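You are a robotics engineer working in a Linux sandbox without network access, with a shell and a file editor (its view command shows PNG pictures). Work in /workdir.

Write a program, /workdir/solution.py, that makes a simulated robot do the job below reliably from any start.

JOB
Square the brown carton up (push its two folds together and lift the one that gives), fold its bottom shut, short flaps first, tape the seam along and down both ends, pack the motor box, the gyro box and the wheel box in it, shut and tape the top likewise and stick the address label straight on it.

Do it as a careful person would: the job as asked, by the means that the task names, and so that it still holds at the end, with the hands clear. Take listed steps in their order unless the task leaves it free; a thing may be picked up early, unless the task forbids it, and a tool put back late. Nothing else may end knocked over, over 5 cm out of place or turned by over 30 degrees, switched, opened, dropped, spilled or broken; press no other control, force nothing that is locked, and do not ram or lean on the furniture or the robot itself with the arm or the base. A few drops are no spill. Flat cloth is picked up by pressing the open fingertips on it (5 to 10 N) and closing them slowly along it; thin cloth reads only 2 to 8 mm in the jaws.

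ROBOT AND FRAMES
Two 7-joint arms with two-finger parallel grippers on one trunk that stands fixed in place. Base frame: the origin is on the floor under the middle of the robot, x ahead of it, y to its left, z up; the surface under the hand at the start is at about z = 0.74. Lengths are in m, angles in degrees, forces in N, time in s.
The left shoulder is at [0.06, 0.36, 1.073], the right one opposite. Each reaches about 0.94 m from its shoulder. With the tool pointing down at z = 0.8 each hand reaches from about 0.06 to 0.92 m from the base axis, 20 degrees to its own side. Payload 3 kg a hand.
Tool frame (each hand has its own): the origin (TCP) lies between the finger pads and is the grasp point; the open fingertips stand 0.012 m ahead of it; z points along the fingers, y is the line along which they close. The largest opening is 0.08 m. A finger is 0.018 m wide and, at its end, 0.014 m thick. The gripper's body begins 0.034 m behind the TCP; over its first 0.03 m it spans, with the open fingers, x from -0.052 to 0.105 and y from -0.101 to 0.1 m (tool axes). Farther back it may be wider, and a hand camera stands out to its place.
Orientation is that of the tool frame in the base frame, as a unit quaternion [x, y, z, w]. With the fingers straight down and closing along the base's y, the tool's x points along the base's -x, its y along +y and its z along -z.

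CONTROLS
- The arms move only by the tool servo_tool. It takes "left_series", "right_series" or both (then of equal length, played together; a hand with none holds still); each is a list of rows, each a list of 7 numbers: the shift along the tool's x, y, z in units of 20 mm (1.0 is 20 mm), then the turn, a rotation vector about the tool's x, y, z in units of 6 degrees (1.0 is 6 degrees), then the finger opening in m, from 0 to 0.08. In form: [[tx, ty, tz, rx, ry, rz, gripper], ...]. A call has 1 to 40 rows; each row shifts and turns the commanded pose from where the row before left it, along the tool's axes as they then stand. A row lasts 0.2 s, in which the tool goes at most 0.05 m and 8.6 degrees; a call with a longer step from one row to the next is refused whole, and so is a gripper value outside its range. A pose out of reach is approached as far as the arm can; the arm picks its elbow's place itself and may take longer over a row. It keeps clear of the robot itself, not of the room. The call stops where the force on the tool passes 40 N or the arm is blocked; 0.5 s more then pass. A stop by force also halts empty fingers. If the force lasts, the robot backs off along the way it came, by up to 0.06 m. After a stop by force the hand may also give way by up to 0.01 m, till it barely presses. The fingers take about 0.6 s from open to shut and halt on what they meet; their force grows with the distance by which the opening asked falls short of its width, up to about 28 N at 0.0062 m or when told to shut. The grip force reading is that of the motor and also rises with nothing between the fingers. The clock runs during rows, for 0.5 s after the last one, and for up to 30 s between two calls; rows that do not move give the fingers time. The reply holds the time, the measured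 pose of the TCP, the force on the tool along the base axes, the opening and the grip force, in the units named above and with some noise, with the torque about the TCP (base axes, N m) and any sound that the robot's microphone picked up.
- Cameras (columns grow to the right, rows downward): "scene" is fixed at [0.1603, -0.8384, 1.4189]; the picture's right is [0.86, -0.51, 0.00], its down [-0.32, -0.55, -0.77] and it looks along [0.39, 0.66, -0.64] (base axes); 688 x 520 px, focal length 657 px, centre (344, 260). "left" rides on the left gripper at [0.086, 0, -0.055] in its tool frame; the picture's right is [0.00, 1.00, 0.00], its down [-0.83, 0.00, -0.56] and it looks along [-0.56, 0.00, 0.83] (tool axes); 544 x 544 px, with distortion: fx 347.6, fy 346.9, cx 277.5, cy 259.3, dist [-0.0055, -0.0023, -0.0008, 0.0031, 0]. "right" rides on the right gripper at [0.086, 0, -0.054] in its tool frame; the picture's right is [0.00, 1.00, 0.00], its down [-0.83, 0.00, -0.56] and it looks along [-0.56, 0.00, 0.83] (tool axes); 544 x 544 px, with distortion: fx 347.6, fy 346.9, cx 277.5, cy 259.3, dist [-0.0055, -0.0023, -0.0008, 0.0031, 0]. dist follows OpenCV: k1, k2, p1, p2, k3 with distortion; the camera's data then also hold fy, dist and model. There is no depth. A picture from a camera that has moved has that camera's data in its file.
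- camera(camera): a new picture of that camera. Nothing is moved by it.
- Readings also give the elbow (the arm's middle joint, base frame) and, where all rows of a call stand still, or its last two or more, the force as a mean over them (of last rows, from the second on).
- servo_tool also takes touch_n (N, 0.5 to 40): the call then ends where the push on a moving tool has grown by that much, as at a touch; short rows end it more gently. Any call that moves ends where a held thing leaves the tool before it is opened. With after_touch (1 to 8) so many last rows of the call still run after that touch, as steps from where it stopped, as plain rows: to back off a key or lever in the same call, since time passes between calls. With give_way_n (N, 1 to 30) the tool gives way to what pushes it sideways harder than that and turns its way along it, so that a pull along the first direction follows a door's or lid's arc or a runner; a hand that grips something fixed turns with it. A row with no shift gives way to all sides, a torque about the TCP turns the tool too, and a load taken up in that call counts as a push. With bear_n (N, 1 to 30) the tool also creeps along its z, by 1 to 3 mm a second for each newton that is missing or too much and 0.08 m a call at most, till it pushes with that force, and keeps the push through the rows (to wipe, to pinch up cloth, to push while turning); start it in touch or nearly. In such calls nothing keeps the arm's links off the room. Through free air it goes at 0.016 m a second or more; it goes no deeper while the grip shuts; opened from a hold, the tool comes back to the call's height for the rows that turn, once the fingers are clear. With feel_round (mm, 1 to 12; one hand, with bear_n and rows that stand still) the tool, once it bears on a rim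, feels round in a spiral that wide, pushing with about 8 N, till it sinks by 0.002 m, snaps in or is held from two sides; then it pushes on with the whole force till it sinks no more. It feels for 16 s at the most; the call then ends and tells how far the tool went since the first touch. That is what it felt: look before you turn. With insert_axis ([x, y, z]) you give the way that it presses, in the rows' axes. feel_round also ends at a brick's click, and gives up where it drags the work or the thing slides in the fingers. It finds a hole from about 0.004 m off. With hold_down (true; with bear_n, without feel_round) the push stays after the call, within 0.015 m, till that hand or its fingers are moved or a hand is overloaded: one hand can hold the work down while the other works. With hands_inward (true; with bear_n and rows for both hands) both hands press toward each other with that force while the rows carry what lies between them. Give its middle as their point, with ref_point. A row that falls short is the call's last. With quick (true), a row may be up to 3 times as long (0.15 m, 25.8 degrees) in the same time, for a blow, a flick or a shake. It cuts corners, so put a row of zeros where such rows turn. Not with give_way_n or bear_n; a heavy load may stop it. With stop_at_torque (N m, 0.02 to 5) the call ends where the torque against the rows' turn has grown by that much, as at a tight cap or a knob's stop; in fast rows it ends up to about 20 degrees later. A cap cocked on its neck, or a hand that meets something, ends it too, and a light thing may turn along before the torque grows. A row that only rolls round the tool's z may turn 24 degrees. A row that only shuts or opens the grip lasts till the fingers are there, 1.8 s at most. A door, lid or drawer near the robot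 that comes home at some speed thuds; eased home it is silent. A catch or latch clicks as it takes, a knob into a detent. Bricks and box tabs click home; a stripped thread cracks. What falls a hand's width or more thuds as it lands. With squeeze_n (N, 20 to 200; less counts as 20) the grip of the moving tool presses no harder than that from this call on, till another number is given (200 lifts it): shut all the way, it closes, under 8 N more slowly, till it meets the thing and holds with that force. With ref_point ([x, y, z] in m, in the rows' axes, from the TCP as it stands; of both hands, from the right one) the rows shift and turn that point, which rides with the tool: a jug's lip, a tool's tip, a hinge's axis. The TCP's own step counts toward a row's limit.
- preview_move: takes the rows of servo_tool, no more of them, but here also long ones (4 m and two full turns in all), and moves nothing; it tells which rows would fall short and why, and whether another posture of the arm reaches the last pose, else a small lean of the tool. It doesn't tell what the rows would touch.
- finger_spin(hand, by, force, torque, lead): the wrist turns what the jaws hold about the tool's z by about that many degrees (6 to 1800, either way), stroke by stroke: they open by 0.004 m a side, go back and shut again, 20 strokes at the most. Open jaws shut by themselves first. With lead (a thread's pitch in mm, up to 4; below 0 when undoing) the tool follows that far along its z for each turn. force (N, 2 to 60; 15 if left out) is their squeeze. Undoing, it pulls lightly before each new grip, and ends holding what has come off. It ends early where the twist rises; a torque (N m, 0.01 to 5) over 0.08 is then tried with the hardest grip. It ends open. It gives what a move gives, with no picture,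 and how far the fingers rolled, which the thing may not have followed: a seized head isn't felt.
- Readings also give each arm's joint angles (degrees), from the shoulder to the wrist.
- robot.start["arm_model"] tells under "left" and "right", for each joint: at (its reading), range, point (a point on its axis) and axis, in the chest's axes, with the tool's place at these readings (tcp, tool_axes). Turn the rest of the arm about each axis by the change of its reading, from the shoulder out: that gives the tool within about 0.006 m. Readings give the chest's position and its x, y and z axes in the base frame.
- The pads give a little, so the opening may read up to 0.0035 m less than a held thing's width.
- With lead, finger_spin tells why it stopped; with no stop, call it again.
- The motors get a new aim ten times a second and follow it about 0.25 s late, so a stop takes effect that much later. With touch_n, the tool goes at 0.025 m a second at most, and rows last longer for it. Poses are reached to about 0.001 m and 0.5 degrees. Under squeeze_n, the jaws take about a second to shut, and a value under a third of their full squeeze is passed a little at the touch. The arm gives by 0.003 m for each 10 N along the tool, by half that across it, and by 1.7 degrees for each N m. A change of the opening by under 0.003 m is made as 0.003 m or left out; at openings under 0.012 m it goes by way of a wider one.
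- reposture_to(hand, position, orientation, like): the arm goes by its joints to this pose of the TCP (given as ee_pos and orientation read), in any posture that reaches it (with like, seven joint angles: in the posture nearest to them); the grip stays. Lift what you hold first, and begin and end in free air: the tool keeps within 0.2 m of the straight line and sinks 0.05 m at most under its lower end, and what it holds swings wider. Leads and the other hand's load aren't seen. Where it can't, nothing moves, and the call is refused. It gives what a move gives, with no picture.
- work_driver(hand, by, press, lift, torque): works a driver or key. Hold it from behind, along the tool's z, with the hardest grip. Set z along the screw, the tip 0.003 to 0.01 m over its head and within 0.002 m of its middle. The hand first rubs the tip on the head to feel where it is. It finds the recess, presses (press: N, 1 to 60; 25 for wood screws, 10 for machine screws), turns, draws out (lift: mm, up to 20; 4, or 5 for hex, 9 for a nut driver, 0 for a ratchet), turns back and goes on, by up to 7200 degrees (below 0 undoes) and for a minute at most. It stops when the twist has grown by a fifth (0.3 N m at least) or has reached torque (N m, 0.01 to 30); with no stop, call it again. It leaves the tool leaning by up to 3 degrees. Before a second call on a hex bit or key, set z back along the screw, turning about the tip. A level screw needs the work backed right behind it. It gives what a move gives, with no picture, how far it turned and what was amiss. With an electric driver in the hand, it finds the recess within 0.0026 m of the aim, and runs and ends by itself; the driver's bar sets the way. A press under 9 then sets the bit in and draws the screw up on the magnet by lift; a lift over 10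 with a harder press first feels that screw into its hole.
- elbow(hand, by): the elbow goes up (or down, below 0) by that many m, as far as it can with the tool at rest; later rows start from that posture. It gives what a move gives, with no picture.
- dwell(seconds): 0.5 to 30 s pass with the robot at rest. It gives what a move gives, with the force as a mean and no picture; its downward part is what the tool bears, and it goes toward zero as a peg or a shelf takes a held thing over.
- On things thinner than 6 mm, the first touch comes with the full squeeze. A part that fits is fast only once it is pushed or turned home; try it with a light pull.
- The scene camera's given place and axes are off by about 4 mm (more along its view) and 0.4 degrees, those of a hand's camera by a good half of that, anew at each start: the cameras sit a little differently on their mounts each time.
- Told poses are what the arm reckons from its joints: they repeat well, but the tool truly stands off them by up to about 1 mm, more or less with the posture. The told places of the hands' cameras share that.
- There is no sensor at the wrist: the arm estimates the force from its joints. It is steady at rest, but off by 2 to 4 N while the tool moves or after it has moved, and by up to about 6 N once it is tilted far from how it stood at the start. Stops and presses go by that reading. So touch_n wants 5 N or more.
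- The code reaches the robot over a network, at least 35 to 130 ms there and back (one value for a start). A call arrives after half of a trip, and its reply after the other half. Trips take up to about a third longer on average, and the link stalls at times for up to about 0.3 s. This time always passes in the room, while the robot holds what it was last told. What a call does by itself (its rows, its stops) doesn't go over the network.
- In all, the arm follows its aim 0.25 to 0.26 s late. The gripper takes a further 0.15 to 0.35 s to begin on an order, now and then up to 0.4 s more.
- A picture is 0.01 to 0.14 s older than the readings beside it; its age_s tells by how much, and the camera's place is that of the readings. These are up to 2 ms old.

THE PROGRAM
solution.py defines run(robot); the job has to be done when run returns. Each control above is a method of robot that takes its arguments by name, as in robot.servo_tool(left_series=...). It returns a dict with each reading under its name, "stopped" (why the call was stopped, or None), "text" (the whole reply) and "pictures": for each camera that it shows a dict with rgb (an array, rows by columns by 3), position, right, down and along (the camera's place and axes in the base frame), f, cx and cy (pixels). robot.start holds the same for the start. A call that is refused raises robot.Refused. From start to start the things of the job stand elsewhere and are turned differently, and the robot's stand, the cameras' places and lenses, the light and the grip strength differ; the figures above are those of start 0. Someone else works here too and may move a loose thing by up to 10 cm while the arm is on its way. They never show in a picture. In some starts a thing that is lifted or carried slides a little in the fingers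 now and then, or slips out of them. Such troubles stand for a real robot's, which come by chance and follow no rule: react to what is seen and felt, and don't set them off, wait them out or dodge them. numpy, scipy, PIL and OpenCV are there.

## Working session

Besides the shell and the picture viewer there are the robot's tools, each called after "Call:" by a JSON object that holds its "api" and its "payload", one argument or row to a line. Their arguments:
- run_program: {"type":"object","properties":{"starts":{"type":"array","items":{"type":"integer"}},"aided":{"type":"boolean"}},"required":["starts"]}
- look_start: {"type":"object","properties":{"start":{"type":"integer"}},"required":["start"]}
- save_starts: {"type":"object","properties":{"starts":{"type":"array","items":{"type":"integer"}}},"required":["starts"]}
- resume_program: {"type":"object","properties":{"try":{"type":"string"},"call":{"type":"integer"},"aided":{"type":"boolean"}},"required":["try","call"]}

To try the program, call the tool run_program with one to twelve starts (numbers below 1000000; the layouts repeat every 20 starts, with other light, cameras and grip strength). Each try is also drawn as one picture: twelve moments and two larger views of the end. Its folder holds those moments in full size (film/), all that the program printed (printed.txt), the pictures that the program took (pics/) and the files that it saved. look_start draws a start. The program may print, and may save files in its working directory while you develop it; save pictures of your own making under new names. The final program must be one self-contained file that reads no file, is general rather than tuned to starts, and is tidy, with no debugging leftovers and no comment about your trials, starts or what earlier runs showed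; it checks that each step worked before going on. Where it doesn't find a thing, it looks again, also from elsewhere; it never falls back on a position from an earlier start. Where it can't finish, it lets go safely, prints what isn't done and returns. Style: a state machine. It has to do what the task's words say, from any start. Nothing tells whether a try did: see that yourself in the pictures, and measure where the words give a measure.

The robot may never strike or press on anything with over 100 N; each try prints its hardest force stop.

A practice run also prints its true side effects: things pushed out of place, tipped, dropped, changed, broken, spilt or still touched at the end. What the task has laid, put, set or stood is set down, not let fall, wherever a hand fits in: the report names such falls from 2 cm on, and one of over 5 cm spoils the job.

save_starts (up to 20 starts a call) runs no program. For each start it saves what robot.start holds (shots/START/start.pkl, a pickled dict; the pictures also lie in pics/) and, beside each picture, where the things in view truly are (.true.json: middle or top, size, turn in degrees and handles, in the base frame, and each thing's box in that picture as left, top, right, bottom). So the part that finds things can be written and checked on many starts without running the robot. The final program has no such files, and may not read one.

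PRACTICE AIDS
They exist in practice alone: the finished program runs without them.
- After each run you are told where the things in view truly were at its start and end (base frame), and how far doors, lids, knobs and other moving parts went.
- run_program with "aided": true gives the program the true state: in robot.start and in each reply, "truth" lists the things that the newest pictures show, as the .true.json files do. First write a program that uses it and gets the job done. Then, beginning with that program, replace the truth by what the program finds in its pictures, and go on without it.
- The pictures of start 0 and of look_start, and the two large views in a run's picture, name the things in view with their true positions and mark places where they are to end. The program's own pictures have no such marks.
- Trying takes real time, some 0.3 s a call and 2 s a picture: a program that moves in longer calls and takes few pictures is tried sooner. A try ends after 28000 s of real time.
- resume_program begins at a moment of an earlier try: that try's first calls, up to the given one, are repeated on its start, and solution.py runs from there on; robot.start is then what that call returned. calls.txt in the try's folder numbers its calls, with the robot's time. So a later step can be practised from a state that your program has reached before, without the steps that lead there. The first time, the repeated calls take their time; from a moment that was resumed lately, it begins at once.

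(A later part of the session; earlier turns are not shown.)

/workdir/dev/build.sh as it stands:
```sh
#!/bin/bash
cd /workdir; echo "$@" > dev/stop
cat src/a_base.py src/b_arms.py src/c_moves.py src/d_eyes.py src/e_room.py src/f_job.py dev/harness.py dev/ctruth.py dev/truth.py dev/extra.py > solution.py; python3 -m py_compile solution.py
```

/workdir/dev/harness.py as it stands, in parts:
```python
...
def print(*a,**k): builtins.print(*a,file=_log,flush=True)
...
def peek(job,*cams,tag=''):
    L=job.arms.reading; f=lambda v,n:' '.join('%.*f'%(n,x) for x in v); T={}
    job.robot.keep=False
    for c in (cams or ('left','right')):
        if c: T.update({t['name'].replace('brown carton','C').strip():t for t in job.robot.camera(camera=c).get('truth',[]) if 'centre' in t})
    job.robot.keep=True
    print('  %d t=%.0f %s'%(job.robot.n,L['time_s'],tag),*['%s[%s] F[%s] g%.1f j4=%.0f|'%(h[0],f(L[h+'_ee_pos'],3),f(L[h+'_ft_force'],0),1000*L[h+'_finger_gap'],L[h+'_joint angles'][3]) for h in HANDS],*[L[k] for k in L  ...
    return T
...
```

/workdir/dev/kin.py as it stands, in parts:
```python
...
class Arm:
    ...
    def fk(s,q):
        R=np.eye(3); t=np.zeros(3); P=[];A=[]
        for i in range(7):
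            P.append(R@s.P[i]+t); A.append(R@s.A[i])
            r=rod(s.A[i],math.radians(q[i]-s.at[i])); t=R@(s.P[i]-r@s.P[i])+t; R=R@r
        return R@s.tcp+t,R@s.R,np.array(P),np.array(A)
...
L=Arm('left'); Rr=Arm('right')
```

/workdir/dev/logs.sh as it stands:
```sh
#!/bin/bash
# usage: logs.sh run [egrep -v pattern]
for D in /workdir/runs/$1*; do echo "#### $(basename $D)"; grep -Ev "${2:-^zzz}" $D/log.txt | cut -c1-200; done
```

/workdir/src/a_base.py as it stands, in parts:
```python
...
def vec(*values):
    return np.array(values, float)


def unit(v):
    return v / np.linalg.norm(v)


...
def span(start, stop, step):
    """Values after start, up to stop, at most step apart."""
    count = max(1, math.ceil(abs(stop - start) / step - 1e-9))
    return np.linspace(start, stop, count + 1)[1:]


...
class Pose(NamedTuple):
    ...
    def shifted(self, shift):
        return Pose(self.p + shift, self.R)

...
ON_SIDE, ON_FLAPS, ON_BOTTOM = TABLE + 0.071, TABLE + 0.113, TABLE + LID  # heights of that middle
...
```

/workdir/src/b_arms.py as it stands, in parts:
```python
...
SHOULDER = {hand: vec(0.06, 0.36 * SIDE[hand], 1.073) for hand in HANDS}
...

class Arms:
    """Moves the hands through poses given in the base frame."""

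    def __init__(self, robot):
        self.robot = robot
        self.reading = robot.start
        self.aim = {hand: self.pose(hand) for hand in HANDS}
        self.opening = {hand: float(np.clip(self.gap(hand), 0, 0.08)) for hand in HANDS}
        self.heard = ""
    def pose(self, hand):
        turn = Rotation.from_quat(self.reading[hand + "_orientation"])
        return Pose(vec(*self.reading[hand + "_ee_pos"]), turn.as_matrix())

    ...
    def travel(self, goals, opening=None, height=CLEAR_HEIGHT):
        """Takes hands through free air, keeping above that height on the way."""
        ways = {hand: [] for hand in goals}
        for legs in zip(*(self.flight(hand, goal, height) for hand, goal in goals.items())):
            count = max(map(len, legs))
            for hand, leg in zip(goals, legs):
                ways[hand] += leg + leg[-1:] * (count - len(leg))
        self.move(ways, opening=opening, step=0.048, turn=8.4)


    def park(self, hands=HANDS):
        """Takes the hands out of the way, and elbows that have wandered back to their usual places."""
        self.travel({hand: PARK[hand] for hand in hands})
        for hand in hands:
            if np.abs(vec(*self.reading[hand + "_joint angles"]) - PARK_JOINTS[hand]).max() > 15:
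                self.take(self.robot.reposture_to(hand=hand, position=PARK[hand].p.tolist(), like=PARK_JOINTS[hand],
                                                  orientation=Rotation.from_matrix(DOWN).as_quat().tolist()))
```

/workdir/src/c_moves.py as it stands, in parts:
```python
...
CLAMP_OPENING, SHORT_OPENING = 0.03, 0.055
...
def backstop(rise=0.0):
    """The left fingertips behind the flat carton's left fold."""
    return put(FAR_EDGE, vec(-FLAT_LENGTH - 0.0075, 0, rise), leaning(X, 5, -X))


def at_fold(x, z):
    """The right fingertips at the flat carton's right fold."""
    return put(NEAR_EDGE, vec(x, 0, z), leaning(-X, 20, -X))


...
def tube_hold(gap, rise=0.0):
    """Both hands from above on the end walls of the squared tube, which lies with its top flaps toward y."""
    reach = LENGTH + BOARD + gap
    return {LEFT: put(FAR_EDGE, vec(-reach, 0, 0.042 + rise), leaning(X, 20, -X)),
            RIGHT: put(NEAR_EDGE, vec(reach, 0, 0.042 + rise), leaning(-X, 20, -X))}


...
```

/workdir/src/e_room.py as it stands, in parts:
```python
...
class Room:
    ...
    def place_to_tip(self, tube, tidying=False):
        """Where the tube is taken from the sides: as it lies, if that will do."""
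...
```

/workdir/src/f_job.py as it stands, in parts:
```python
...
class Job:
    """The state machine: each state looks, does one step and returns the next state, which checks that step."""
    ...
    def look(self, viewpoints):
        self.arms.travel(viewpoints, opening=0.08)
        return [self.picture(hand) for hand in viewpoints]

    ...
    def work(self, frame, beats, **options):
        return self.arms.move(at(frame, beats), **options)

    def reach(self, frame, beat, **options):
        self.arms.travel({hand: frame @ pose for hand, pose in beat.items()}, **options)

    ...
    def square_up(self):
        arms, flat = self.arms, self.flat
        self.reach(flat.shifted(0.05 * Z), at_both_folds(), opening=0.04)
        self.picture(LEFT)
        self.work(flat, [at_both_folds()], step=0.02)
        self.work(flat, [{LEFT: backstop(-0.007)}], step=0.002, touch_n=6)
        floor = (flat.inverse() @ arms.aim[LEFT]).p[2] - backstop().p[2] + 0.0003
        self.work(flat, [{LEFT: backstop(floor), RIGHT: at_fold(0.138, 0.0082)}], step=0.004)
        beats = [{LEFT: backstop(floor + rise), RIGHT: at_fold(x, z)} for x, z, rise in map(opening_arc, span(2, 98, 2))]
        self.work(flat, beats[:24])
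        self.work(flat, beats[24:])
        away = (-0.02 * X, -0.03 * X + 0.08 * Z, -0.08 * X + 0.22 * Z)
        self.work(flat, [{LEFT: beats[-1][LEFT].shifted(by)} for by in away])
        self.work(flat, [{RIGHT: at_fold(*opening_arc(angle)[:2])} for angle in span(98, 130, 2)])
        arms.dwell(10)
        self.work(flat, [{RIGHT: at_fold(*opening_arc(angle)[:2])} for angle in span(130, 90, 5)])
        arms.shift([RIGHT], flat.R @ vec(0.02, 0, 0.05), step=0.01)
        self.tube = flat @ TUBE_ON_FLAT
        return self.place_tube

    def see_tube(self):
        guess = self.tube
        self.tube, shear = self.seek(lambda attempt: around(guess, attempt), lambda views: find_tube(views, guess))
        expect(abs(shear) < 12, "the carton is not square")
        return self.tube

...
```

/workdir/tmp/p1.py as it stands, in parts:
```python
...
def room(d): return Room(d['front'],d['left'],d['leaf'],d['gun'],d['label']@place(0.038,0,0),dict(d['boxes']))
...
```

```bash
cd /workdir; dev/logs.sh 052 '^ +(File|\^|~)'; dev/logs.sh 053
```

```text
#### 052_start23
resumed /workdir/runs/051_start23/ck_039_square_up.pkl
floor 0.0018300653076280208
0 F[-16.  -0.   4.] d[-5.8 -0.3 -0.3] F[18. -1. -1.] d[10.  -1.2  1.5] 2.9 [-81.  -1.   2.] 0
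20 F[-17.  -0.   4.] d[-6.  -0.4 -0.4] F[11.  0.  2.] d[ 6.  -0.6  1.6] 20.9 [-80.  -1.   2.] 0
40 F[-13.   1.   3.] d[-4.7 -0.2 -0.4] F[ 8. -2.  6.] d[ 4.1 -0.2  1.6] 41.2 [-78.   0.   2.] 0
48 F[-12.   1.   3.] d[-4.7 -0.2 -0.4] F[ 8. -3.  7.] d[ 4.1 -0.4  1.5] 49.7 [-78.   0.   2.] 0
54 F[-8.  0. -3.] d[-4.2 -0.1 -2. ] F[ 4. -1.  6.] d[2.6 0.1 1.2] 54.9 [-77.  -0.   3.] 1
58 F[-6. -0. -2.] d[-3.2 -0.2 -1.7] F[ 5. -0.  5.] d[2.9 0.1 0. ] 57.2 [-75.  -0.   3.] 1
62 F[-5. -1.  0.] d[-2.1 -0.2 -1.1] F[5. 1. 0.] d[ 2.8  0.2 -0.4] 59.6 [-74.  -0.   2.] 0
66 F[-8.  0.  1.] d[-2.9 -0.8 -0.5] F[ 6. -0.  1.] d[ 3.  -0.4 -0.8] 61.7 [-73.  -1.   2.] 0
72 F[-10.   1.   2.] d[-2.6 -1.1  0.5] F[ 7. -1.  0.] d[ 3.4 -0.6  0.1] 68.9 [-65.  -0.   2.] 0
80 F[-14.   1.   4.] d[-4.5 -1.3  0.2] F[11. -1.  2.] d[ 4.9 -0.1  0.1] 74.8 [-61.  -1.   2.] 0
90 F[-19.   0.   6.] d[-5.5 -1.1  0.7] F[13. -0.  7.] d[ 5.8 -0.4  2.4] 84.4 [-50.  -1.   2.] 0
98 F[-19.   1.   5.] d[-5.6 -0.8  0.8] F[10. -1. 12.] d[5.9 0.6 4.4] 94.4 [-36.  -0.   2.] 0
end 66 94.4
#### 053_start26
resumed /workdir/runs/051_start26/ck_041_square_up.pkl
floor 0.0023300653076278547
0 F[-16.  -0.   5.] d[-8.   1.1 -0.4] F[17. -1. -1.] d[7.7 1.4 0. ] 2.1 [-84.   2.   2.] 0
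20 F[-14.  -0.   5.] d[-7.1  0.8 -0.3] F[11. -2.  0.] d[4.6 1.5 1.8] 20.6 [-83.   3.   2.] 0
40 F[-11.  -1.   3.] d[-5.3  0.5 -0.3] F[ 8. -1.  4.] d[2.5 1.5 1.7] 41.0 [-79.   2.   2.] 0
48 F[-10.  -0.   2.] d[-5.2  0.5 -0.4] F[ 6. -2.  3.] d[2.1 1.6 1.9] 49.3 [-79.   2.   2.] 0
54 F[-7.  1. -1.] d[-3.9  0.1 -1.8] F[ 5. -2.  1.] d[1.8 1.6 0.8] 55.1 [-77.   2.   3.] 1
58 F[-5. -0. -1.] d[-3.1 -0.3 -2.1] F[ 4. -2. -1.] d[2.1 1.3 0.5] 57.5 [-76.   2.   3.] 1
62 F[-4.  0.  1.] d[-2.6  0.1 -0.9] F[ 3. -1. -2.] d[ 1.8  1.3 -0.2] 59.1 [-76.   2.   2.] 0
66 F[-5. -1.  3.] d[-3.2  0.8 -0. ] F[5. 1. 1.] d[2.4 1.1 0.9] 60.9 [-74.   2.   3.] 1
72 F[-9. -1.  3.] d[-3.9  0.7  0. ] F[ 8. -1. -0.] d[2.8 1.3 0.5] 66.8 [-69.   2.   3.] 1
80 F[-11.  -1.   4.] d[-5.6  1.3  0.9] F[ 9. -1. -0.] d[3.4 1.6 0.2] 75.3 [-61.   2.   2.] 0
90 F[-15.  -2.   6.] d[-6.7  1.9  1.2] F[11. -2.  4.] d[4.  2.1 2.4] 85.2 [-50.   3.   2.] 0
98 F[-15.  -1.   6.] d[-6.7  1.5  0.6] F[ 9. -1.  8.] d[3.9 2.3 4. ] 96.4 [-34.   2.   2.] 0
end 68 97.8
```

```bash
cd /workdir; cat > dev/extra.py <<'E'
def place_tube(self):
    arms=self.arms
    tube = self.see_tube()
    goal = self.room.place_to_tip(tube).way[0].shifted(ON_SIDE * Z)
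    self.arms.park()
    self.reach(tube, tube_hold(0.025, 0.06), opening=CLAMP_OPENING); peek(self,'left')
    self.work(tube, [tube_hold(0.015)], step=0.02); peek(self,'left')
    self.work(tube, [tube_hold(-0.004)], step=0.004); peek(self,'left')
    for P in (tube.shifted(0.02 * Z),tube.shifted(0.09 * Z), goal.shifted(0.09 * Z), goal.shifted(0.01 * Z)):
        self.work(P, [tube_hold(-0.004)],step=0.012,turn=4); peek(self,'left','scene')
    self.work(goal, [tube_hold(-0.004)], step=0.004); peek(self,'left')
    self.work(goal, [tube_hold(0.015)], step=0.006); peek(self,'left')
    self.work(goal, [tube_hold(0.025, 0.06)]); peek(self,'left')
Job.place_tube=place_tube
E
dev/build.sh
```

```text
(no output)
```

Call:
{"api": "resume_program", "payload": {
  "try": "051_start29",
  "call": 45,
  "aided": true
}}

```text
start 29: the program ran to its end; ended at 129 s after 29 calls; force stops 0; side effects: none; picture: runs/054_start29/film.png
truly, at the start (base frame, m): brown carton middle [0.391, -0.061, 0.742], turned -82.0 degrees; motor box middle [0.33, 0.179, 0.758], turned -30.0 degrees; brown carton inside top [0.353, -0.067, 0.811], turned -82.0 degrees; gyro box middle [0.378, 0.26, 0.753], turned 171.0 degrees; wheel box middle [0.455, 0.127, 0.755], turned 27.0 degrees; address label middle [0.579, 0.188, 0.815], turned -115.0 degrees; brown carton back top flap middle [0.487, -0.185, 0.75], turned to 0.0 degrees (shut 90.0, open 0.0); carton leaflet middle [0.809, -0.067, 0.873], turned -90.0 degrees; brown carton front top flap middle [0.469, -0.051, 0.742], turned to 0.0 degrees (shut 90.0, open 0.0); brown carton left top flap middle [0.462, -0.024, 0.748], turned to 0.0 degrees (shut 90.0, open 0.0); red tape gun middle [0.54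, -0.335, 0.769], turned 1.0 degrees; brown carton back wall middle [0.409, -0.195, 0.75], turned to 178.0 degrees (shut 90.0, open 0.0); label feeder middle [0.613, 0.172, 0.777], turned -115.0 degrees; brown carton left wall middle [0.387, -0.034, 0.748], turned to 2.0 degrees (shut 90.0, open 0.0); brown carton back bottom flap middle [0.33, -0.206, 0.75], turned to 0.0 degrees (shut 90.0, open 0.0); brown carton front bottom flap middle [0.312, -0.072, 0.742], turned to 0.0 degrees (shut 90.0, open 0.0)
truly, at the end (base frame, m): brown carton middle [0.47, -0.075, 0.742], turned -92.0 degrees; motor box middle [0.33, 0.179, 0.758], turned -30.0 degrees; gyro box middle [0.378, 0.26, 0.753], turned 171.0 degrees; wheel box middle [0.444, 0.172, 0.755], turned -13.0 degrees; address label middle [0.579, 0.188, 0.815], turned -115.0 degrees; brown carton left wall middle [0.472, 0.001, 0.809], turned to 72.3 degrees (shut 90.0, open 0.0); brown carton right wall middle [0.466, -0.192, 0.807], turned to 72.3 degrees (shut 90.0, open 0.0); brown carton left top flap middle [0.547, -0.001, 0.809], turned to 0.0 degrees (shut 90.0, open 0.0); brown carton back wall middle [0.469, -0.116, 0.874], turned to 107.7 degrees (shut 90.0, open 0.0); brown carton left bottom flap middle [0.397, 0.003, 0.809], turned to 0.0 degrees (shut 90.0, open 0.0); brown carton right top flap middle [0.542, -0.195, 0.807], turned to 0.0 degrees (shut 90.0, open 0.0); brown carton right bottom flap middle [0.391, -0.19, 0.807], turned to 0.0 degrees (shut 90.0, open 0.0); brown carton back top flap middle [0.548, -0.119, 0.874], turned to 0.0 degrees (shut 90.0, open 0.0); brown carton back bottom flap middle [0.39, -0.114, 0.874], turned to 0.0 degrees (shut 90.0, open 0.0); red tape gun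 middle [0.54, -0.335, 0.769], turned 1.0 degrees; brown carton front bottom flap middle [0.391, -0.073, 0.742], turned to 0.3 degrees (shut 90.0, open 0.0)
truly, parts that move: brown carton back top flap turns from 90 (shut) to 0 (open) degrees: 0 at the start, 0 to 0 on the way, 0 at the end; brown carton front top flap turns from 90 (shut) to 0 (open) degrees: 0 at the start, 0 to 0.1 on the way, 0.1 at the end; brown carton left top flap turns from 90 (shut) to 0 (open) degrees: 0 at the start, 0 to 0 on the way, 0 at the end; brown carton back wall turns from 90 (shut) to 0 (open) degrees: 178 at the start, 48.6 to 178 on the way, 107.7 at the end; brown carton left wall turns from 90 (shut) to 0 (open) degrees: 2 at the start, 2 to 131.4 on the way, 72.3 at the end; brown carton back bottom flap turns from 90 (shut) to 0 (open) degrees: 0 at the start, 0 to 0 on the way, 0 at the end; brown carton front bottom flap turns from 90 (shut) to 0 (open) degrees: 0 at the start, 0 to 0.3 on the way, 0.3 at the end; brown carton left bottom flap turns from 90 (shut) to 0 (open) degrees: 0 at the start, 0 to 0 on the way, 0 at the end
```

```bash
cd /workdir; dev/logs.sh 054; python3 - <<'E'
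exec(open('/workdir/dev/kin.py').read())
p,R,P,A=L.fk(L.home); print(P-P[0]); print([R.T@(x-p) for x in P[4:]]); print(np.linalg.norm(P[3]-P[1]),np.linalg.norm(P[5]-P[3]),L.lim)
for q in ([34,60,13,26,2,96,-79],[34,60,13,50,2,96,-79],[34,60,13,70,2,96,-79]):
    p,R,P,A=L.fk(q); print(np.linalg.norm(P[5]-P[1]),np.linalg.norm(p-0.23*R[:,2]-P[1]),P[1])
E
```

```text
#### 054_start29
resumed /workdir/runs/051_start29/ck_045_place_tube.pkl
   48 tube at 0.443 -0.067 -106 err  -2.0   1.8   0.4 shear 2.8 (2.9) q0.96
  52 t=114  l[0.479 0.064 0.921] F[0 1 -1] g29.8 j4=136| r[0.406 -0.197 0.921] F[0 -0 -1] g30.0 j4=162|  lw=87.1 | C [0.442, -0.065, 0.742] yaw -106.0 tilt 0
  54 t=116  l[0.476 0.055 0.861] F[-0 1 1] g29.8 j4=135| r[0.409 -0.188 0.861] F[-0 1 -1] g30.0 j4=159|  lw=87.1 | C [0.442, -0.065, 0.742] yaw -106.0 tilt 0
  56 t=118  l[0.473 0.040 0.861] F[3 13 -2] g29.8 j4=134| r[0.413 -0.173 0.861] F[-3 -12 -1] g30.0 j4=158|  lw=86.7 | C [0.444, -0.06, 0.742] yaw -106.0 tilt 0
  59 t=119  l[0.473 0.041 0.879] F[3 12 -1] g29.8 j4=135| r[0.413 -0.173 0.880] F[-2 -9 -2] g30.0 j4=159|  lw=84.8 | C [0.444, -0.057, 0.761] yaw -106.0 tilt 0
  62 t=121  l[0.474 0.040 0.950] F[4 12 -2] g29.8 j4=135| r[0.413 -0.173 0.950] F[-3 -10 -2] g30.0 j4=160|  lw=81.9 | C [0.445, -0.052, 0.833] yaw -106.0 tilt 1
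  65 t=123  l[0.474 0.001 0.951] F[2 13 -0] g29.8 j4=133| r[0.466 -0.221 0.951] F[-1 -11 -1] g30.0 j4=151|  lw=72.8 | C [0.469, -0.081, 0.836] yaw -92.0 tilt 2
  68 t=125  l[0.474 0.001 0.870] F[1 11 -2] g29.8 j4=132| r[0.466 -0.220 0.872] F[-1 -8 -2] g30.0 j4=152|  lw=70 | C [0.47, -0.077, 0.756] yaw -92.0 tilt 3
  70 t=126  l[0.474 0.000 0.861] F[1 10 0] g29.8 j4=132| r[0.467 -0.219 0.862] F[-0 -9 -1] g30.0 j4=151|  lw=69.7 | C [0.471, -0.077, 0.747] yaw -92.0 tilt 3
  72 t=128  l[0.474 0.016 0.861] F[-0 1 0] g29.8 j4=134| r[0.466 -0.236 0.861] F[-0 1 -2] g30.0 j4=152|  lw=72.3 | C [0.47, -0.075, 0.742] yaw -92.0 tilt 0
  74 t=129  l[0.474 0.026 0.921] F[1 0 -1] g29.8 j4=136| r[0.465 -0.246 0.922] F[-0 2 -2] g30.0 j4=153|  lw=72.3 | C [0.47, -0.075, 0.742] yaw -92.0 tilt 0
end 74 128.7
[[ 0.     0.     0.   ]
 [ 0.     0.     0.   ]
 [ 0.    -0.     0.316]
 [ 0.081 -0.014  0.316]
 [ 0.423 -0.075  0.132]
 [ 0.423 -0.075  0.132]
 [ 0.5   -0.088  0.018]]
[array([ 0.087,  0.015, -0.207]), array([ 0.087,  0.015, -0.207]), array([ 0. ,  0. , -0.1])]
0.3265361608103444 0.3927804603082999 [[-164.  164.]
 [ -99.   99.]
 [-164.  164.]
 [   6.  174.]
 [-164.  164.]
 [ -33.  179.]
 [-209.  119.]]
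0.7193022240412875 0.8100120085876754 [0.06  0.36  1.073]
0.704711890119786 0.7931335533699413 [0.06  0.36  1.073]
0.6691758162896764 0.7535984065542909 [0.06  0.36  1.073]
```

```bash
cd /workdir; python3 - <<'E'
s=open('src/c_moves.py').read()
s=s.replace('''    """Both hands from above on the end walls of the squared tube, which lies with its top flaps toward y."""
''','''    """Both hands from above on the end walls of the squared tube, which lies with its top flaps toward y.

    The left hand bears lower than the right, so that the squeeze works against the tube's wish to fold flat.
    """
''')
s=s.replace("vec(-reach, 0, 0.042 + rise)","vec(-reach, 0, 0.034 + rise)").replace("vec(reach, 0, 0.042 + rise)","vec(reach, 0, 0.05 + rise)")
open('src/c_moves.py','w').write(s)
s=open('src/b_arms.py').read()
s=s.replace('''class Arms:''','''def within_reach(hand, pose):
    """That pose, drawn toward the shoulder if the arm would be stretched."""
    arm = pose(-0.23 * Z) - SHOULDER[hand]
    excess = math.hypot(*arm[:2]) - math.sqrt(0.76 ** 2 - arm[2] ** 2)
    return pose.shifted(-max(excess, 0) * unit(arm * (X + Y)))


class Arms:''')
s=s.replace("turn=8.4)\n\n\n","turn=8.4)\n\n")
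open('src/b_arms.py','w').write(s)
s=open('src/f_job.py').read()
s=s.replace("self.arms.travel(viewpoints, opening=0.08)","self.arms.travel({hand: within_reach(hand, pose) for hand, pose in viewpoints.items()}, opening=0.08)")
s=s.replace("tube_hold(-0.004)","tube_hold(-0.003)")
s=s.replace('''        beats = [{LEFT: backstop(floor + rise), RIGHT: at_fold(x, z)} for x, z, rise in map(opening_arc, span(2, 98, 2))]
        self.work(flat, beats[:24])
        self.work(flat, beats[24:])
''','''        for stretch in ((2, 48, 2), (48, 58, 1), (58, 68, 1), (68, 98, 2)):
            beats = [{LEFT: backstop(floor + rise), RIGHT: at_fold(x, z)} for x, z, rise in map(opening_arc, span(*stretch))]
            try:
                self.work(flat, beats)
            except Trouble:
                self.work(flat, beats, step=0.002)
''')
open('src/f_job.py','w').write(s)
E
: > dev/extra.py; dev/build.sh turn_over
```

```text
(no output)
```

Call:
{"api": "run_program", "payload": {
  "starts": [20,23,29,21,22,24],
  "aided": true
}}

```text
start 20: the program ran to its end; ended at 143 s after 63 calls; force stops 2, the hardest at 49 N; side effects: parcel right is still touched; parcel back is still touched; parcel back top is still touched; picture: runs/055_start20/film.png
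truly, at the start (base frame, m): brown carton middle [0.479, -0.247, 0.742], turned -110.0 degrees; motor box middle [0.318, -0.075, 0.758], turned 129.0 degrees; brown carton inside top [0.443, -0.234, 0.811], turned -110.0 degrees; gyro box middle [0.344, 0.023, 0.753], turned 149.0 degrees; wheel box middle [0.497, -0.043, 0.755], turned 80.0 degrees; address label middle [0.575, -0.051, 0.815], turned -88.0 degrees; label feeder middle [0.613, -0.049, 0.777], turned -88.0 degrees; brown carton back wall middle [0.433, -0.374, 0.75], turned to 178.0 degrees (shut 90.0, open 0.0); brown carton back top flap middle [0.507, -0.401, 0.75], turned to 0.0 degrees (shut 90.0, open 0.0); brown carton right wall middle [0.423, -0.4, 0.744], turned to 2.0 degrees (shut 90.0, open 0.0); brown carton right top flap middle [0.494, -0.426, 0.744], turned to -0.0 degrees (shut 90.0, open 0.0); red tape gun middle [0.544, -0.534, 0.769], turned -4.0 degrees; brown carton back bottom flap middle [0.358, -0.347, 0.75], turned to 0.0 degrees (shut 90.0, open 0.0); brown carton right bottom flap middle [0.352, -0.374, 0.744], turned to -0.0 degrees (shut 90.0, open 0.0); brown carton left bottom flap middle [0.418, -0.195, 0.748], turned to 0.0 degrees (shut 90.0, open 0.0); brown carton left wall middle [0.488, -0.221, 0.748], turned to 2.0 degrees (shut 90.0, open 0.0)
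truly, at the end (base frame, m): brown carton middle [0.424, -0.263, 0.743], turned -81.0 degrees; motor box middle [0.318, -0.074, 0.758], turned 129.0 degrees; gyro box middle [0.344, 0.023, 0.753], turned 149.0 degrees; wheel box middle [0.469, 0.005, 0.755], turned 106.0 degrees; brown carton right wall middle [0.441, -0.361, 0.812], turned to 87.4 degrees (shut 90.0, open 0.0); brown carton left top flap middle [0.485, -0.158, 0.81], turned to -0.0 degrees (shut 90.0, open 0.0); brown carton back top flap middle [0.505, -0.256, 0.876], turned to 5.8 degrees (shut 90.0, open 0.0); brown carton right top flap middle [0.515, -0.349, 0.81], turned to -0.0 degrees (shut 90.0, open 0.0); brown carton left wall middle [0.411, -0.17, 0.812], turned to 87.4 degrees (shut 90.0, open 0.0); brown carton right bottom flap middle [0.367, -0.373, 0.813], turned to -0.0 degrees (shut 90.0, open 0.0); brown carton back wall middle [0.428, -0.268, 0.881], turned to 92.6 degrees (shut 90.0, open 0.0); brown carton back bottom flap middle [0.35, -0.281, 0.883], turned to 0.0 degrees (shut 90.0, open 0.0); brown carton front top flap middle [0.502, -0.251, 0.742], turned to 1.5 degrees (shut 90.0, open 0.0); brown carton left bottom flap middle [0.336, -0.182, 0.813], turned to 0.0 degrees (shut 90.0, open 0.0); label feeder middle [0.613, -0.049, 0.777], turned -88.0 degrees; brown carton front bottom flap middle [0.346, -0.275, 0.744], turned to 0.1 degrees (shut 90.0, open 0.0)
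truly, parts that move: brown carton back wall turns from 90 (shut) to 0 (open) degrees: 178 at the start, 47 to 178 on the way, 92.6 at the end; brown carton back top flap turns from 90 (shut) to 0 (open) degrees: 0 at the start, 0 to 12.8 on the way, 5.8 at the end; brown carton right wall turns from 90 (shut) to 0 (open) degrees: 2 at the start, 2 to 133 on the way, 87.4 at the end; brown carton right top flap turns from 90 (shut) to 0 (open) degrees: -0 at the start, -0 to -0 on the way, -0 at the end; brown carton back bottom flap turns from 90 (shut) to 0 (open) degrees: 0 at the start, 0 to 0 on the way, 0 at the end; brown carton right bottom flap turns from 90 (shut) to 0 (open) degrees: -0 at the start, -0 to -0 on the way, -0 at the end; brown carton left bottom flap turns from 90 (shut) to 0 (open) degrees: 0 at the start, 0 to 0 on the way, 0 at the end; brown carton left wall turns from 90 (shut) to 0 (open) degrees: 2 at the start, 2 to 133 on the way, 87.4 at the end

start 23: the program ran to its end; ended at 140 s after 67 calls; force stops 1, the hardest at 48 N; side effects: parcel back is still touched; picture: runs/055_start23/film.png
truly, at the start (base frame, m): brown carton middle [0.412, -0.197, 0.742], turned -111.0 degrees; motor box middle [0.349, -0.014, 0.758], turned 5.0 degrees; brown carton inside top [0.376, -0.184, 0.811], turned -111.0 degrees; gyro box middle [0.351, 0.104, 0.753], turned -38.0 degrees; wheel box middle [0.46, 0.069, 0.755], turned 69.0 degrees; address label middle [0.558, -0.007, 0.815], turned -116.0 degrees; label feeder middle [0.592, -0.023, 0.777], turned -116.0 degrees; red tape gun middle [0.437, -0.499, 0.769], turned -7.0 degrees; brown carton back top flap middle [0.438, -0.351, 0.75], turned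 to 0.0 degrees (shut 90.0, open 0.0); brown carton back wall middle [0.364, -0.323, 0.75], turned to 178.0 degrees (shut 90.0, open 0.0); new propeller middle [0.449, -0.66, 0.765], turned 0.0 degrees; brown carton left wall middle [0.422, -0.171, 0.748], turned to 2.0 degrees (shut 90.0, open 0.0); brown carton front top flap middle [0.486, -0.225, 0.742], turned to 0.0 degrees (shut 90.0, open 0.0); brown carton left bottom flap middle [0.352, -0.145, 0.748], turned to 0.0 degrees (shut 90.0, open 0.0); brown carton left top flap middle [0.492, -0.198, 0.748], turned to 0.0 degrees (shut 90.0, open 0.0); brown carton back bottom flap middle [0.29, -0.295, 0.75], turned to 0.0 degrees (shut 90.0, open 0.0)
truly, at the end (base frame, m): brown carton middle [0.426, -0.222, 0.742], turned -94.0 degrees; motor box middle [0.349, -0.014, 0.758], turned 5.0 degrees; gyro box middle [0.351, 0.104, 0.753], turned -38.0 degrees; wheel box middle [0.462, 0.07, 0.755], turned 89.0 degrees; address label middle [0.558, -0.007, 0.815], turned -116.0 degrees; brown carton left top flap middle [0.508, -0.138, 0.811], turned to 0.0 degrees (shut 90.0, open 0.0); brown carton left wall middle [0.433, -0.133, 0.811], turned to 83.6 degrees (shut 90.0, open 0.0); brown carton back top flap middle [0.504, -0.242, 0.879], turned to 1.5 degrees (shut 90.0, open 0.0); brown carton right top flap middle [0.494, -0.331, 0.81], turned to -0.0 degrees (shut 90.0, open 0.0); brown carton back wall middle [0.426, -0.237, 0.88], turned to 96.4 degrees (shut 90.0, open 0.0); brown carton right wall middle [0.419, -0.326, 0.811], turned to 83.6 degrees (shut 90.0, open 0.0); brown carton left bottom flap middle [0.358, -0.128, 0.811], turned to 0.0 degrees (shut 90.0, open 0.0); label feeder middle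 [0.592, -0.023, 0.777], turned -116.0 degrees; brown carton right bottom flap middle [0.344, -0.321, 0.81], turned to 0.0 degrees (shut 90.0, open 0.0); brown carton back bottom flap middle [0.347, -0.232, 0.88], turned to 0.0 degrees (shut 90.0, open 0.0); brown carton front bottom flap middle [0.347, -0.217, 0.742], turned to 0.8 degrees (shut 90.0, open 0.0)
truly, parts that move: brown carton back top flap turns from 90 (shut) to 0 (open) degrees: 0 at the start, 0 to 1.5 on the way, 1.5 at the end; brown carton back wall turns from 90 (shut) to 0 (open) degrees: 178 at the start, 49.6 to 178 on the way, 96.4 at the end; brown carton left wall turns from 90 (shut) to 0 (open) degrees: 2 at the start, 2 to 130.4 on the way, 83.6 at the end; brown carton front top flap turns from 90 (shut) to 0 (open) degrees: 0 at the start, 0 to 1.3 on the way, 1.3 at the end; brown carton left bottom flap turns from 90 (shut) to 0 (open) degrees: 0 at the start, 0 to 0 on the way, 0 at the end; brown carton left top flap turns from 90 (shut) to 0 (open) degrees: 0 at the start, 0 to 0 on the way, 0 at the end; brown carton back bottom flap turns from 90 (shut) to 0 (open) degrees: 0 at the start, 0 to 0 on the way, 0 at the end; brown carton front bottom flap turns from 90 (shut) to 0 (open) degrees: 0 at the start, 0 to 0.8 on the way, 0.8 at the end

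start 29: the program ran to its end; ended at 125 s after 59 calls; force stops 1, the hardest at 53 N; side effects: parcel back is still touched; picture: runs/055_start29/film.png
truly, at the start (base frame, m): brown carton middle [0.391, -0.061, 0.742], turned -82.0 degrees; motor box middle [0.33, 0.179, 0.758], turned -30.0 degrees; brown carton inside top [0.353, -0.067, 0.811], turned -82.0 degrees; gyro box middle [0.378, 0.26, 0.753], turned 171.0 degrees; wheel box middle [0.455, 0.127, 0.755], turned 27.0 degrees; address label middle [0.579, 0.188, 0.815], turned -115.0 degrees; brown carton back top flap middle [0.487, -0.185, 0.75], turned to 0.0 degrees (shut 90.0, open 0.0); carton leaflet middle [0.809, -0.067, 0.873], turned -90.0 degrees; brown carton front top flap middle [0.469, -0.051, 0.742], turned to 0.0 degrees (shut 90.0, open 0.0); brown carton left top flap middle [0.462, -0.024, 0.748], turned to 0.0 degrees (shut 90.0, open 0.0); red tape gun middle [0.54, -0.335, 0.769], turned 1.0 degrees; brown carton back wall middle [0.409, -0.195, 0.75], turned to 178.0 degrees (shut 90.0, open 0.0); label feeder middle [0.613, 0.172, 0.777], turned -115.0 degrees; brown carton left wall middle [0.387, -0.034, 0.748], turned to 2.0 degrees (shut 90.0, open 0.0); brown carton back bottom flap middle [0.33, -0.206, 0.75], turned to 0.0 degrees (shut 90.0, open 0.0); brown carton front bottom flap middle [0.312, -0.072, 0.742], turned to 0.0 degrees (shut 90.0, open 0.0)
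truly, at the end (base frame, m): brown carton middle [0.441, -0.079, 0.742], turned -101.0 degrees; motor box middle [0.33, 0.179, 0.758], turned -30.0 degrees; gyro box middle [0.378, 0.26, 0.753], turned 171.0 degrees; wheel box middle [0.445, 0.17, 0.755], turned -12.0 degrees; address label middle [0.579, 0.188, 0.815], turned -115.0 degrees; brown carton back wall middle [0.44, -0.084, 0.88], turned to 92.4 degrees (shut 90.0, open 0.0); brown carton left wall middle [0.459, 0.014, 0.811], turned to 87.6 degrees (shut 90.0, open 0.0); brown carton right top flap middle [0.496, -0.191, 0.811], turned to -0.0 degrees (shut 90.0, open 0.0); brown carton right wall middle [0.422, -0.176, 0.811], turned to 87.6 degrees (shut 90.0, open 0.0); brown carton left top flap middle [0.533, 0.0, 0.811], turned to -0.0 degrees (shut 90.0, open 0.0); brown carton back top flap middle [0.518, -0.099, 0.88], turned to 0.0 degrees (shut 90.0, open 0.0); brown carton left bottom flap middle [0.385, 0.028, 0.811], turned to -0.0 degrees (shut 90.0, open 0.0); brown carton back bottom flap middle [0.363, -0.069, 0.88], turned to 0.0 degrees (shut 90.0, open 0.0); brown carton right bottom flap middle [0.348, -0.162, 0.811], turned to -0.0 degrees (shut 90.0, open 0.0); red tape gun middle [0.54, -0.335, 0.769], turned 1.0 degrees; brown carton front bottom flap middle [0.364, -0.064, 0.742], turned to 1.2 degrees (shut 90.0, open 0.0)
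truly, parts that move: brown carton back top flap turns from 90 (shut) to 0 (open) degrees: 0 at the start, 0 to 0 on the way, 0 at the end; brown carton front top flap turns from 90 (shut) to 0 (open) degrees: 0 at the start, 0 to 0.5 on the way, 0.5 at the end; brown carton left top flap turns from 90 (shut) to 0 (open) degrees: 0 at the start, 0 to 0 on the way, -0 at the end; brown carton back wall turns from 90 (shut) to 0 (open) degrees: 178 at the start, 47.4 to 178 on the way, 92.4 at the end; brown carton left wall turns from 90 (shut) to 0 (open) degrees: 2 at the start, 2 to 132.6 on the way, 87.6 at the end; brown carton back bottom flap turns from 90 (shut) to 0 (open) degrees: 0 at the start, 0 to 0 on the way, 0 at the end; brown carton front bottom flap turns from 90 (shut) to 0 (open) degrees: 0 at the start, 0 to 1.2 on the way, 1.2 at the end; brown carton left bottom flap turns from 90 (shut) to 0 (open) degrees: 0 at the start, 0 to 0 on the way, -0 at the end

start 21: the program ran to its end; ended at 162 s after 78 calls; force stops 0; side effects: none; picture: runs/055_start21/film.png
truly, at the start (base frame, m): brown carton middle [0.47, -0.267, 0.742], turned -1.0 degrees; motor box middle [0.328, -0.058, 0.758], turned 0.0 degrees; brown carton inside top [0.469, -0.306, 0.811], turned -1.0 degrees; gyro box middle [0.294, 0.057, 0.753], turned -123.0 degrees; wheel box middle [0.472, -0.012, 0.755], turned -122.0 degrees; address label middle [0.593, -0.069, 0.815], turned -91.0 degrees; brown carton left bottom flap middle [0.441, -0.342, 0.748], turned to 0.0 degrees (shut 90.0, open 0.0); brown carton left wall middle [0.442, -0.267, 0.748], turned to 2.0 degrees (shut 90.0, open 0.0); brown carton front bottom flap middle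 [0.468, -0.346, 0.742], turned to 0.0 degrees (shut 90.0, open 0.0); brown carton left top flap middle [0.443, -0.192, 0.748], turned to 0.0 degrees (shut 90.0, open 0.0); label feeder middle [0.631, -0.069, 0.777], turned -91.0 degrees; brown carton front top flap middle [0.471, -0.188, 0.742], turned to 0.0 degrees (shut 90.0, open 0.0); brown carton back bottom flap middle [0.603, -0.349, 0.75], turned to 0.0 degrees (shut 90.0, open 0.0); brown carton back wall middle [0.605, -0.27, 0.75], turned to 178.0 degrees (shut 90.0, open 0.0); brown carton right bottom flap middle [0.631, -0.345, 0.744], turned to -0.0 degrees (shut 90.0, open 0.0); red tape gun middle [0.541, -0.554, 0.769], turned 10.0 degrees
truly, at the end (base frame, m): brown carton middle [0.455, -0.244, 0.742], turned -35.0 degrees; wheel box middle [0.473, -0.005, 0.755], turned -76.0 degrees; address label middle [0.593, -0.069, 0.815], turned -91.0 degrees; brown carton back top flap middle [0.506, -0.185, 0.869], turned to 18.7 degrees (shut 90.0, open 0.0); brown carton back bottom flap middle [0.417, -0.313, 0.873], turned to 12.7 degrees (shut 90.0, open 0.0); brown carton back wall middle [0.462, -0.249, 0.88], turned to 93.3 degrees (shut 90.0, open 0.0); brown carton left top flap middle [0.422, -0.129, 0.811], turned to -1.5 degrees (shut 90.0, open 0.0); brown carton right bottom flap middle [0.495, -0.364, 0.811], turned to 0.0 degrees (shut 90.0, open 0.0); brown carton right top flap middle [0.581, -0.24, 0.811], turned to -0.0 degrees (shut 90.0, open 0.0); brown carton left bottom flap middle [0.336, -0.252, 0.811], turned to 0.0 degrees (shut 90.0, open 0.0); brown carton left wall middle [0.379, -0.191, 0.811], turned to 86.7 degrees (shut 90.0, open 0.0); brown carton right wall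 middle [0.538, -0.302, 0.811], turned to 86.7 degrees (shut 90.0, open 0.0); label feeder middle [0.631, -0.069, 0.777], turned -91.0 degrees; brown carton front top flap middle [0.501, -0.179, 0.742], turned to 1.1 degrees (shut 90.0, open 0.0); brown carton front bottom flap middle [0.41, -0.309, 0.742], turned to 0.3 degrees (shut 90.0, open 0.0); red tape gun middle [0.541, -0.554, 0.769], turned 10.0 degrees
truly, parts that move: brown carton left bottom flap turns from 90 (shut) to 0 (open) degrees: 0 at the start, 0 to 0 on the way, 0 at the end; brown carton left wall turns from 90 (shut) to 0 (open) degrees: 2 at the start, 2 to 133.3 on the way, 86.7 at the end; brown carton front bottom flap turns from 90 (shut) to 0 (open) degrees: 0 at the start, 0 to 0.3 on the way, 0.3 at the end; brown carton left top flap turns from 90 (shut) to 0 (open) degrees: 0 at the start, -1.5 to 0 on the way, -1.5 at the end; brown carton front top flap turns from 90 (shut) to 0 (open) degrees: 0 at the start, 0 to 1.1 on the way, 1.1 at the end; brown carton back bottom flap turns from 90 (shut) to 0 (open) degrees: 0 at the start, 0 to 32.2 on the way, 12.7 at the end; brown carton back wall turns from 90 (shut) to 0 (open) degrees: 178 at the start, 46.7 to 178 on the way, 93.3 at the end; brown carton right bottom flap turns from 90 (shut) to 0 (open) degrees: -0 at the start, -0 to -0 on the way, 0 at the end

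start 22: the program ran to its end; ended at 104 s after 50 calls; force stops 2, the hardest at 42 N; side effects: parcel back is still touched; picture: runs/055_start22/film.png
truly, at the start (base frame, m): brown carton middle [0.539, -0.096, 0.742], turned -80.0 degrees; motor box middle [0.446, 0.088, 0.758], turned 33.0 degrees; brown carton inside top [0.501, -0.103, 0.811], turned -80.0 degrees; gyro box middle [0.455, 0.21, 0.753], turned 88.0 degrees; wheel box middle [0.644, 0.141, 0.755], turned 132.0 degrees; address label middle [0.699, 0.009, 0.815], turned -102.0 degrees; brown carton back wall middle [0.563, -0.229, 0.75], turned to 178.0 degrees (shut 90.0, open 0.0); label feeder middle [0.736, 0.001, 0.777], turned -102.0 degrees; brown carton back bottom flap middle [0.486, -0.243, 0.75], turned to 0.0 degrees (shut 90.0, open 0.0); brown carton right bottom flap middle [0.494, -0.27, 0.744], turned to -0.0 degrees (shut 90.0, open 0.0); brown carton back top flap middle [0.641, -0.214, 0.75], turned to 0.0 degrees (shut 90.0, open 0.0); red tape gun middle [0.566, -0.394, 0.769], turned 18.0 degrees; brown carton front bottom flap middle [0.461, -0.11, 0.742], turned to 0.0 degrees (shut 90.0, open 0.0); brown carton left wall middle [0.534, -0.069, 0.748], turned to 2.0 degrees (shut 90.0, open 0.0); brown carton left bottom flap middle [0.46, -0.083, 0.748], turned to 0.0 degrees (shut 90.0, open 0.0); brown carton front top flap middle [0.617, -0.082, 0.742], turned to 0.0 degrees (shut 90.0, open 0.0)
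truly, at the end (base frame, m): brown carton middle [0.446, -0.14, 0.742], turned -88.0 degrees; motor box middle [0.446, 0.088, 0.758], turned 33.0 degrees; address label middle [0.699, 0.009, 0.815], turned -102.0 degrees; brown carton left wall middle [0.443, -0.048, 0.811], turned to 85.5 degrees (shut 90.0, open 0.0); brown carton left top flap middle [0.519, -0.046, 0.811], turned to 0.0 degrees (shut 90.0, open 0.0); brown carton right wall middle [0.449, -0.242, 0.811], turned to 85.5 degrees (shut 90.0, open 0.0); brown carton right top flap middle [0.525, -0.239, 0.811], turned to -0.0 degrees (shut 90.0, open 0.0); brown carton back wall middle [0.447, -0.15, 0.88], turned to 94.5 degrees (shut 90.0, open 0.0); brown carton back top flap middle [0.526, -0.148, 0.88], turned to 0.1 degrees (shut 90.0, open 0.0); brown carton left bottom flap middle [0.368, -0.05, 0.811], turned to 0.0 degrees (shut 90.0, open 0.0); brown carton right bottom flap middle [0.374, -0.244, 0.811], turned to -0.0 degrees (shut 90.0, open 0.0); brown carton back bottom flap middle [0.368, -0.152, 0.88], turned to 0.1 degrees (shut 90.0, open 0.0); brown carton front bottom flap middle [0.367, -0.142, 0.742], turned to 1.2 degrees (shut 90.0, open 0.0); red tape gun middle [0.566, -0.394, 0.769], turned 18.0 degrees; label feeder middle [0.736, 0.001, 0.777], turned -102.0 degrees
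truly, parts that move: brown carton back wall turns from 90 (shut) to 0 (open) degrees: 178 at the start, 48.6 to 178 on the way, 94.5 at the end; brown carton back bottom flap turns from 90 (shut) to 0 (open) degrees: 0 at the start, 0 to 0.1 on the way, 0.1 at the end; brown carton right bottom flap turns from 90 (shut) to 0 (open) degrees: -0 at the start, -0 to -0 on the way, -0 at the end; brown carton back top flap turns from 90 (shut) to 0 (open) degrees: 0 at the start, 0 to 0.1 on the way, 0.1 at the end; brown carton front bottom flap turns from 90 (shut) to 0 (open) degrees: 0 at the start, 0 to 1.2 on the way, 1.2 at the end; brown carton left wall turns from 90 (shut) to 0 (open) degrees: 2 at the start, 2 to 131.4 on the way, 85.5 at the end; brown carton left bottom flap turns from 90 (shut) to 0 (open) degrees: 0 at the start, 0 to 0 on the way, 0 at the end; brown carton front top flap turns from 90 (shut) to 0 (open) degrees: 0 at the start, 0 to 1 on the way, 1 at the end

start 24: the program ran to its end; ended at 135 s after 65 calls; force stops 1, the hardest at 50 N; side effects: parcel back bottom is still touched; parcel back top is still touched; picture: runs/055_start24/film.png
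truly, at the start (base frame, m): brown carton middle [0.567, -0.225, 0.742], turned 3.0 degrees; motor box middle [0.533, 0.113, 0.758], turned 100.0 degrees; brown carton inside top [0.569, -0.263, 0.811], turned 3.0 degrees; gyro box middle [0.774, 0.15, 0.753], turned 80.0 degrees; wheel box middle [0.549, -0.043, 0.755], turned -82.0 degrees; address label middle [0.743, 0.023, 0.815], turned -113.0 degrees; brown carton left bottom flap middle [0.543, -0.301, 0.748], turned to 0.0 degrees (shut 90.0, open 0.0); brown carton front bottom flap middle [0.571, -0.304, 0.742], turned to 0.0 degrees (shut 90.0, open 0.0); brown carton left wall middle [0.539, -0.226, 0.748], turned to 2.0 degrees (shut 90.0, open 0.0); red tape gun middle [0.668, -0.449, 0.769], turned 16.0 degrees; brown carton back bottom flap middle [0.706, -0.297, 0.75], turned to 0.0 degrees (shut 90.0, open 0.0); brown carton back wall middle [0.702, -0.218, 0.75], turned to 178.0 degrees (shut 90.0, open 0.0); brown carton right bottom flap middle [0.733, -0.291, 0.744], turned to -0.0 degrees (shut 90.0, open 0.0); label feeder middle [0.778, 0.008, 0.777], turned -113.0 degrees; brown carton left top flap middle [0.535, -0.151, 0.748], turned to 0.0 degrees (shut 90.0, open 0.0); brown carton front top flap middle [0.563, -0.146, 0.742], turned to 0.0 degrees (shut 90.0, open 0.0)
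truly, at the end (base frame, m): brown carton middle [0.588, -0.109, 0.742], turned -35.0 degrees; gyro box middle [0.774, 0.15, 0.753], turned 80.0 degrees; wheel box middle [0.629, 0.052, 0.755], turned -66.0 degrees; address label middle [0.743, 0.023, 0.815], turned -113.0 degrees; brown carton back bottom flap middle [0.55, -0.179, 0.877], turned to 5.1 degrees (shut 90.0, open 0.0); brown carton back top flap middle [0.641, -0.049, 0.876], turned to 6.6 degrees (shut 90.0, open 0.0); brown carton left top flap middle [0.556, 0.006, 0.811], turned to 0.0 degrees (shut 90.0, open 0.0); brown carton back wall middle [0.596, -0.114, 0.88], turned to 93.8 degrees (shut 90.0, open 0.0); brown carton right bottom flap middle [0.628, -0.229, 0.811], turned to -0.0 degrees (shut 90.0, open 0.0); brown carton left wall middle [0.513, -0.056, 0.811], turned to 86.2 degrees (shut 90.0, open 0.0); brown carton right wall middle [0.671, -0.167, 0.811], turned to 86.2 degrees (shut 90.0, open 0.0); brown carton front bottom flap middle [0.543, -0.174, 0.742], turned to 1.2 degrees (shut 90.0, open 0.0); brown carton left bottom flap middle [0.469, -0.117, 0.811], turned to 0.0 degrees (shut 90.0, open 0.0); brown carton front top flap middle [0.634, -0.044, 0.742], turned to 1.2 degrees (shut 90.0, open 0.0); brown carton right top flap middle [0.714, -0.105, 0.811], turned to 0.0 degrees (shut 90.0, open 0.0); label feeder middle [0.778, 0.008, 0.777], turned -113.0 degrees
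truly, parts that move: brown carton left bottom flap turns from 90 (shut) to 0 (open) degrees: 0 at the start, 0 to 0 on the way, 0 at the end; brown carton front bottom flap turns from 90 (shut) to 0 (open) degrees: 0 at the start, 0 to 1.2 on the way, 1.2 at the end; brown carton left wall turns from 90 (shut) to 0 (open) degrees: 2 at the start, 2 to 132.9 on the way, 86.2 at the end; brown carton back bottom flap turns from 90 (shut) to 0 (open) degrees: 0 at the start, 0 to 5.4 on the way, 5.1 at the end; brown carton back wall turns from 90 (shut) to 0 (open) degrees: 178 at the start, 47.1 to 178 on the way, 93.8 at the end; brown carton right bottom flap turns from 90 (shut) to 0 (open) degrees: -0 at the start, -0 to -0 on the way, -0 at the end; brown carton left top flap turns from 90 (shut) to 0 (open) degrees: 0 at the start, 0 to 0 on the way, 0 at the end; brown carton front top flap turns from 90 (shut) to 0 (open) degrees: 0 at the start, 0 to 1.2 on the way, 1.2 at the end
```

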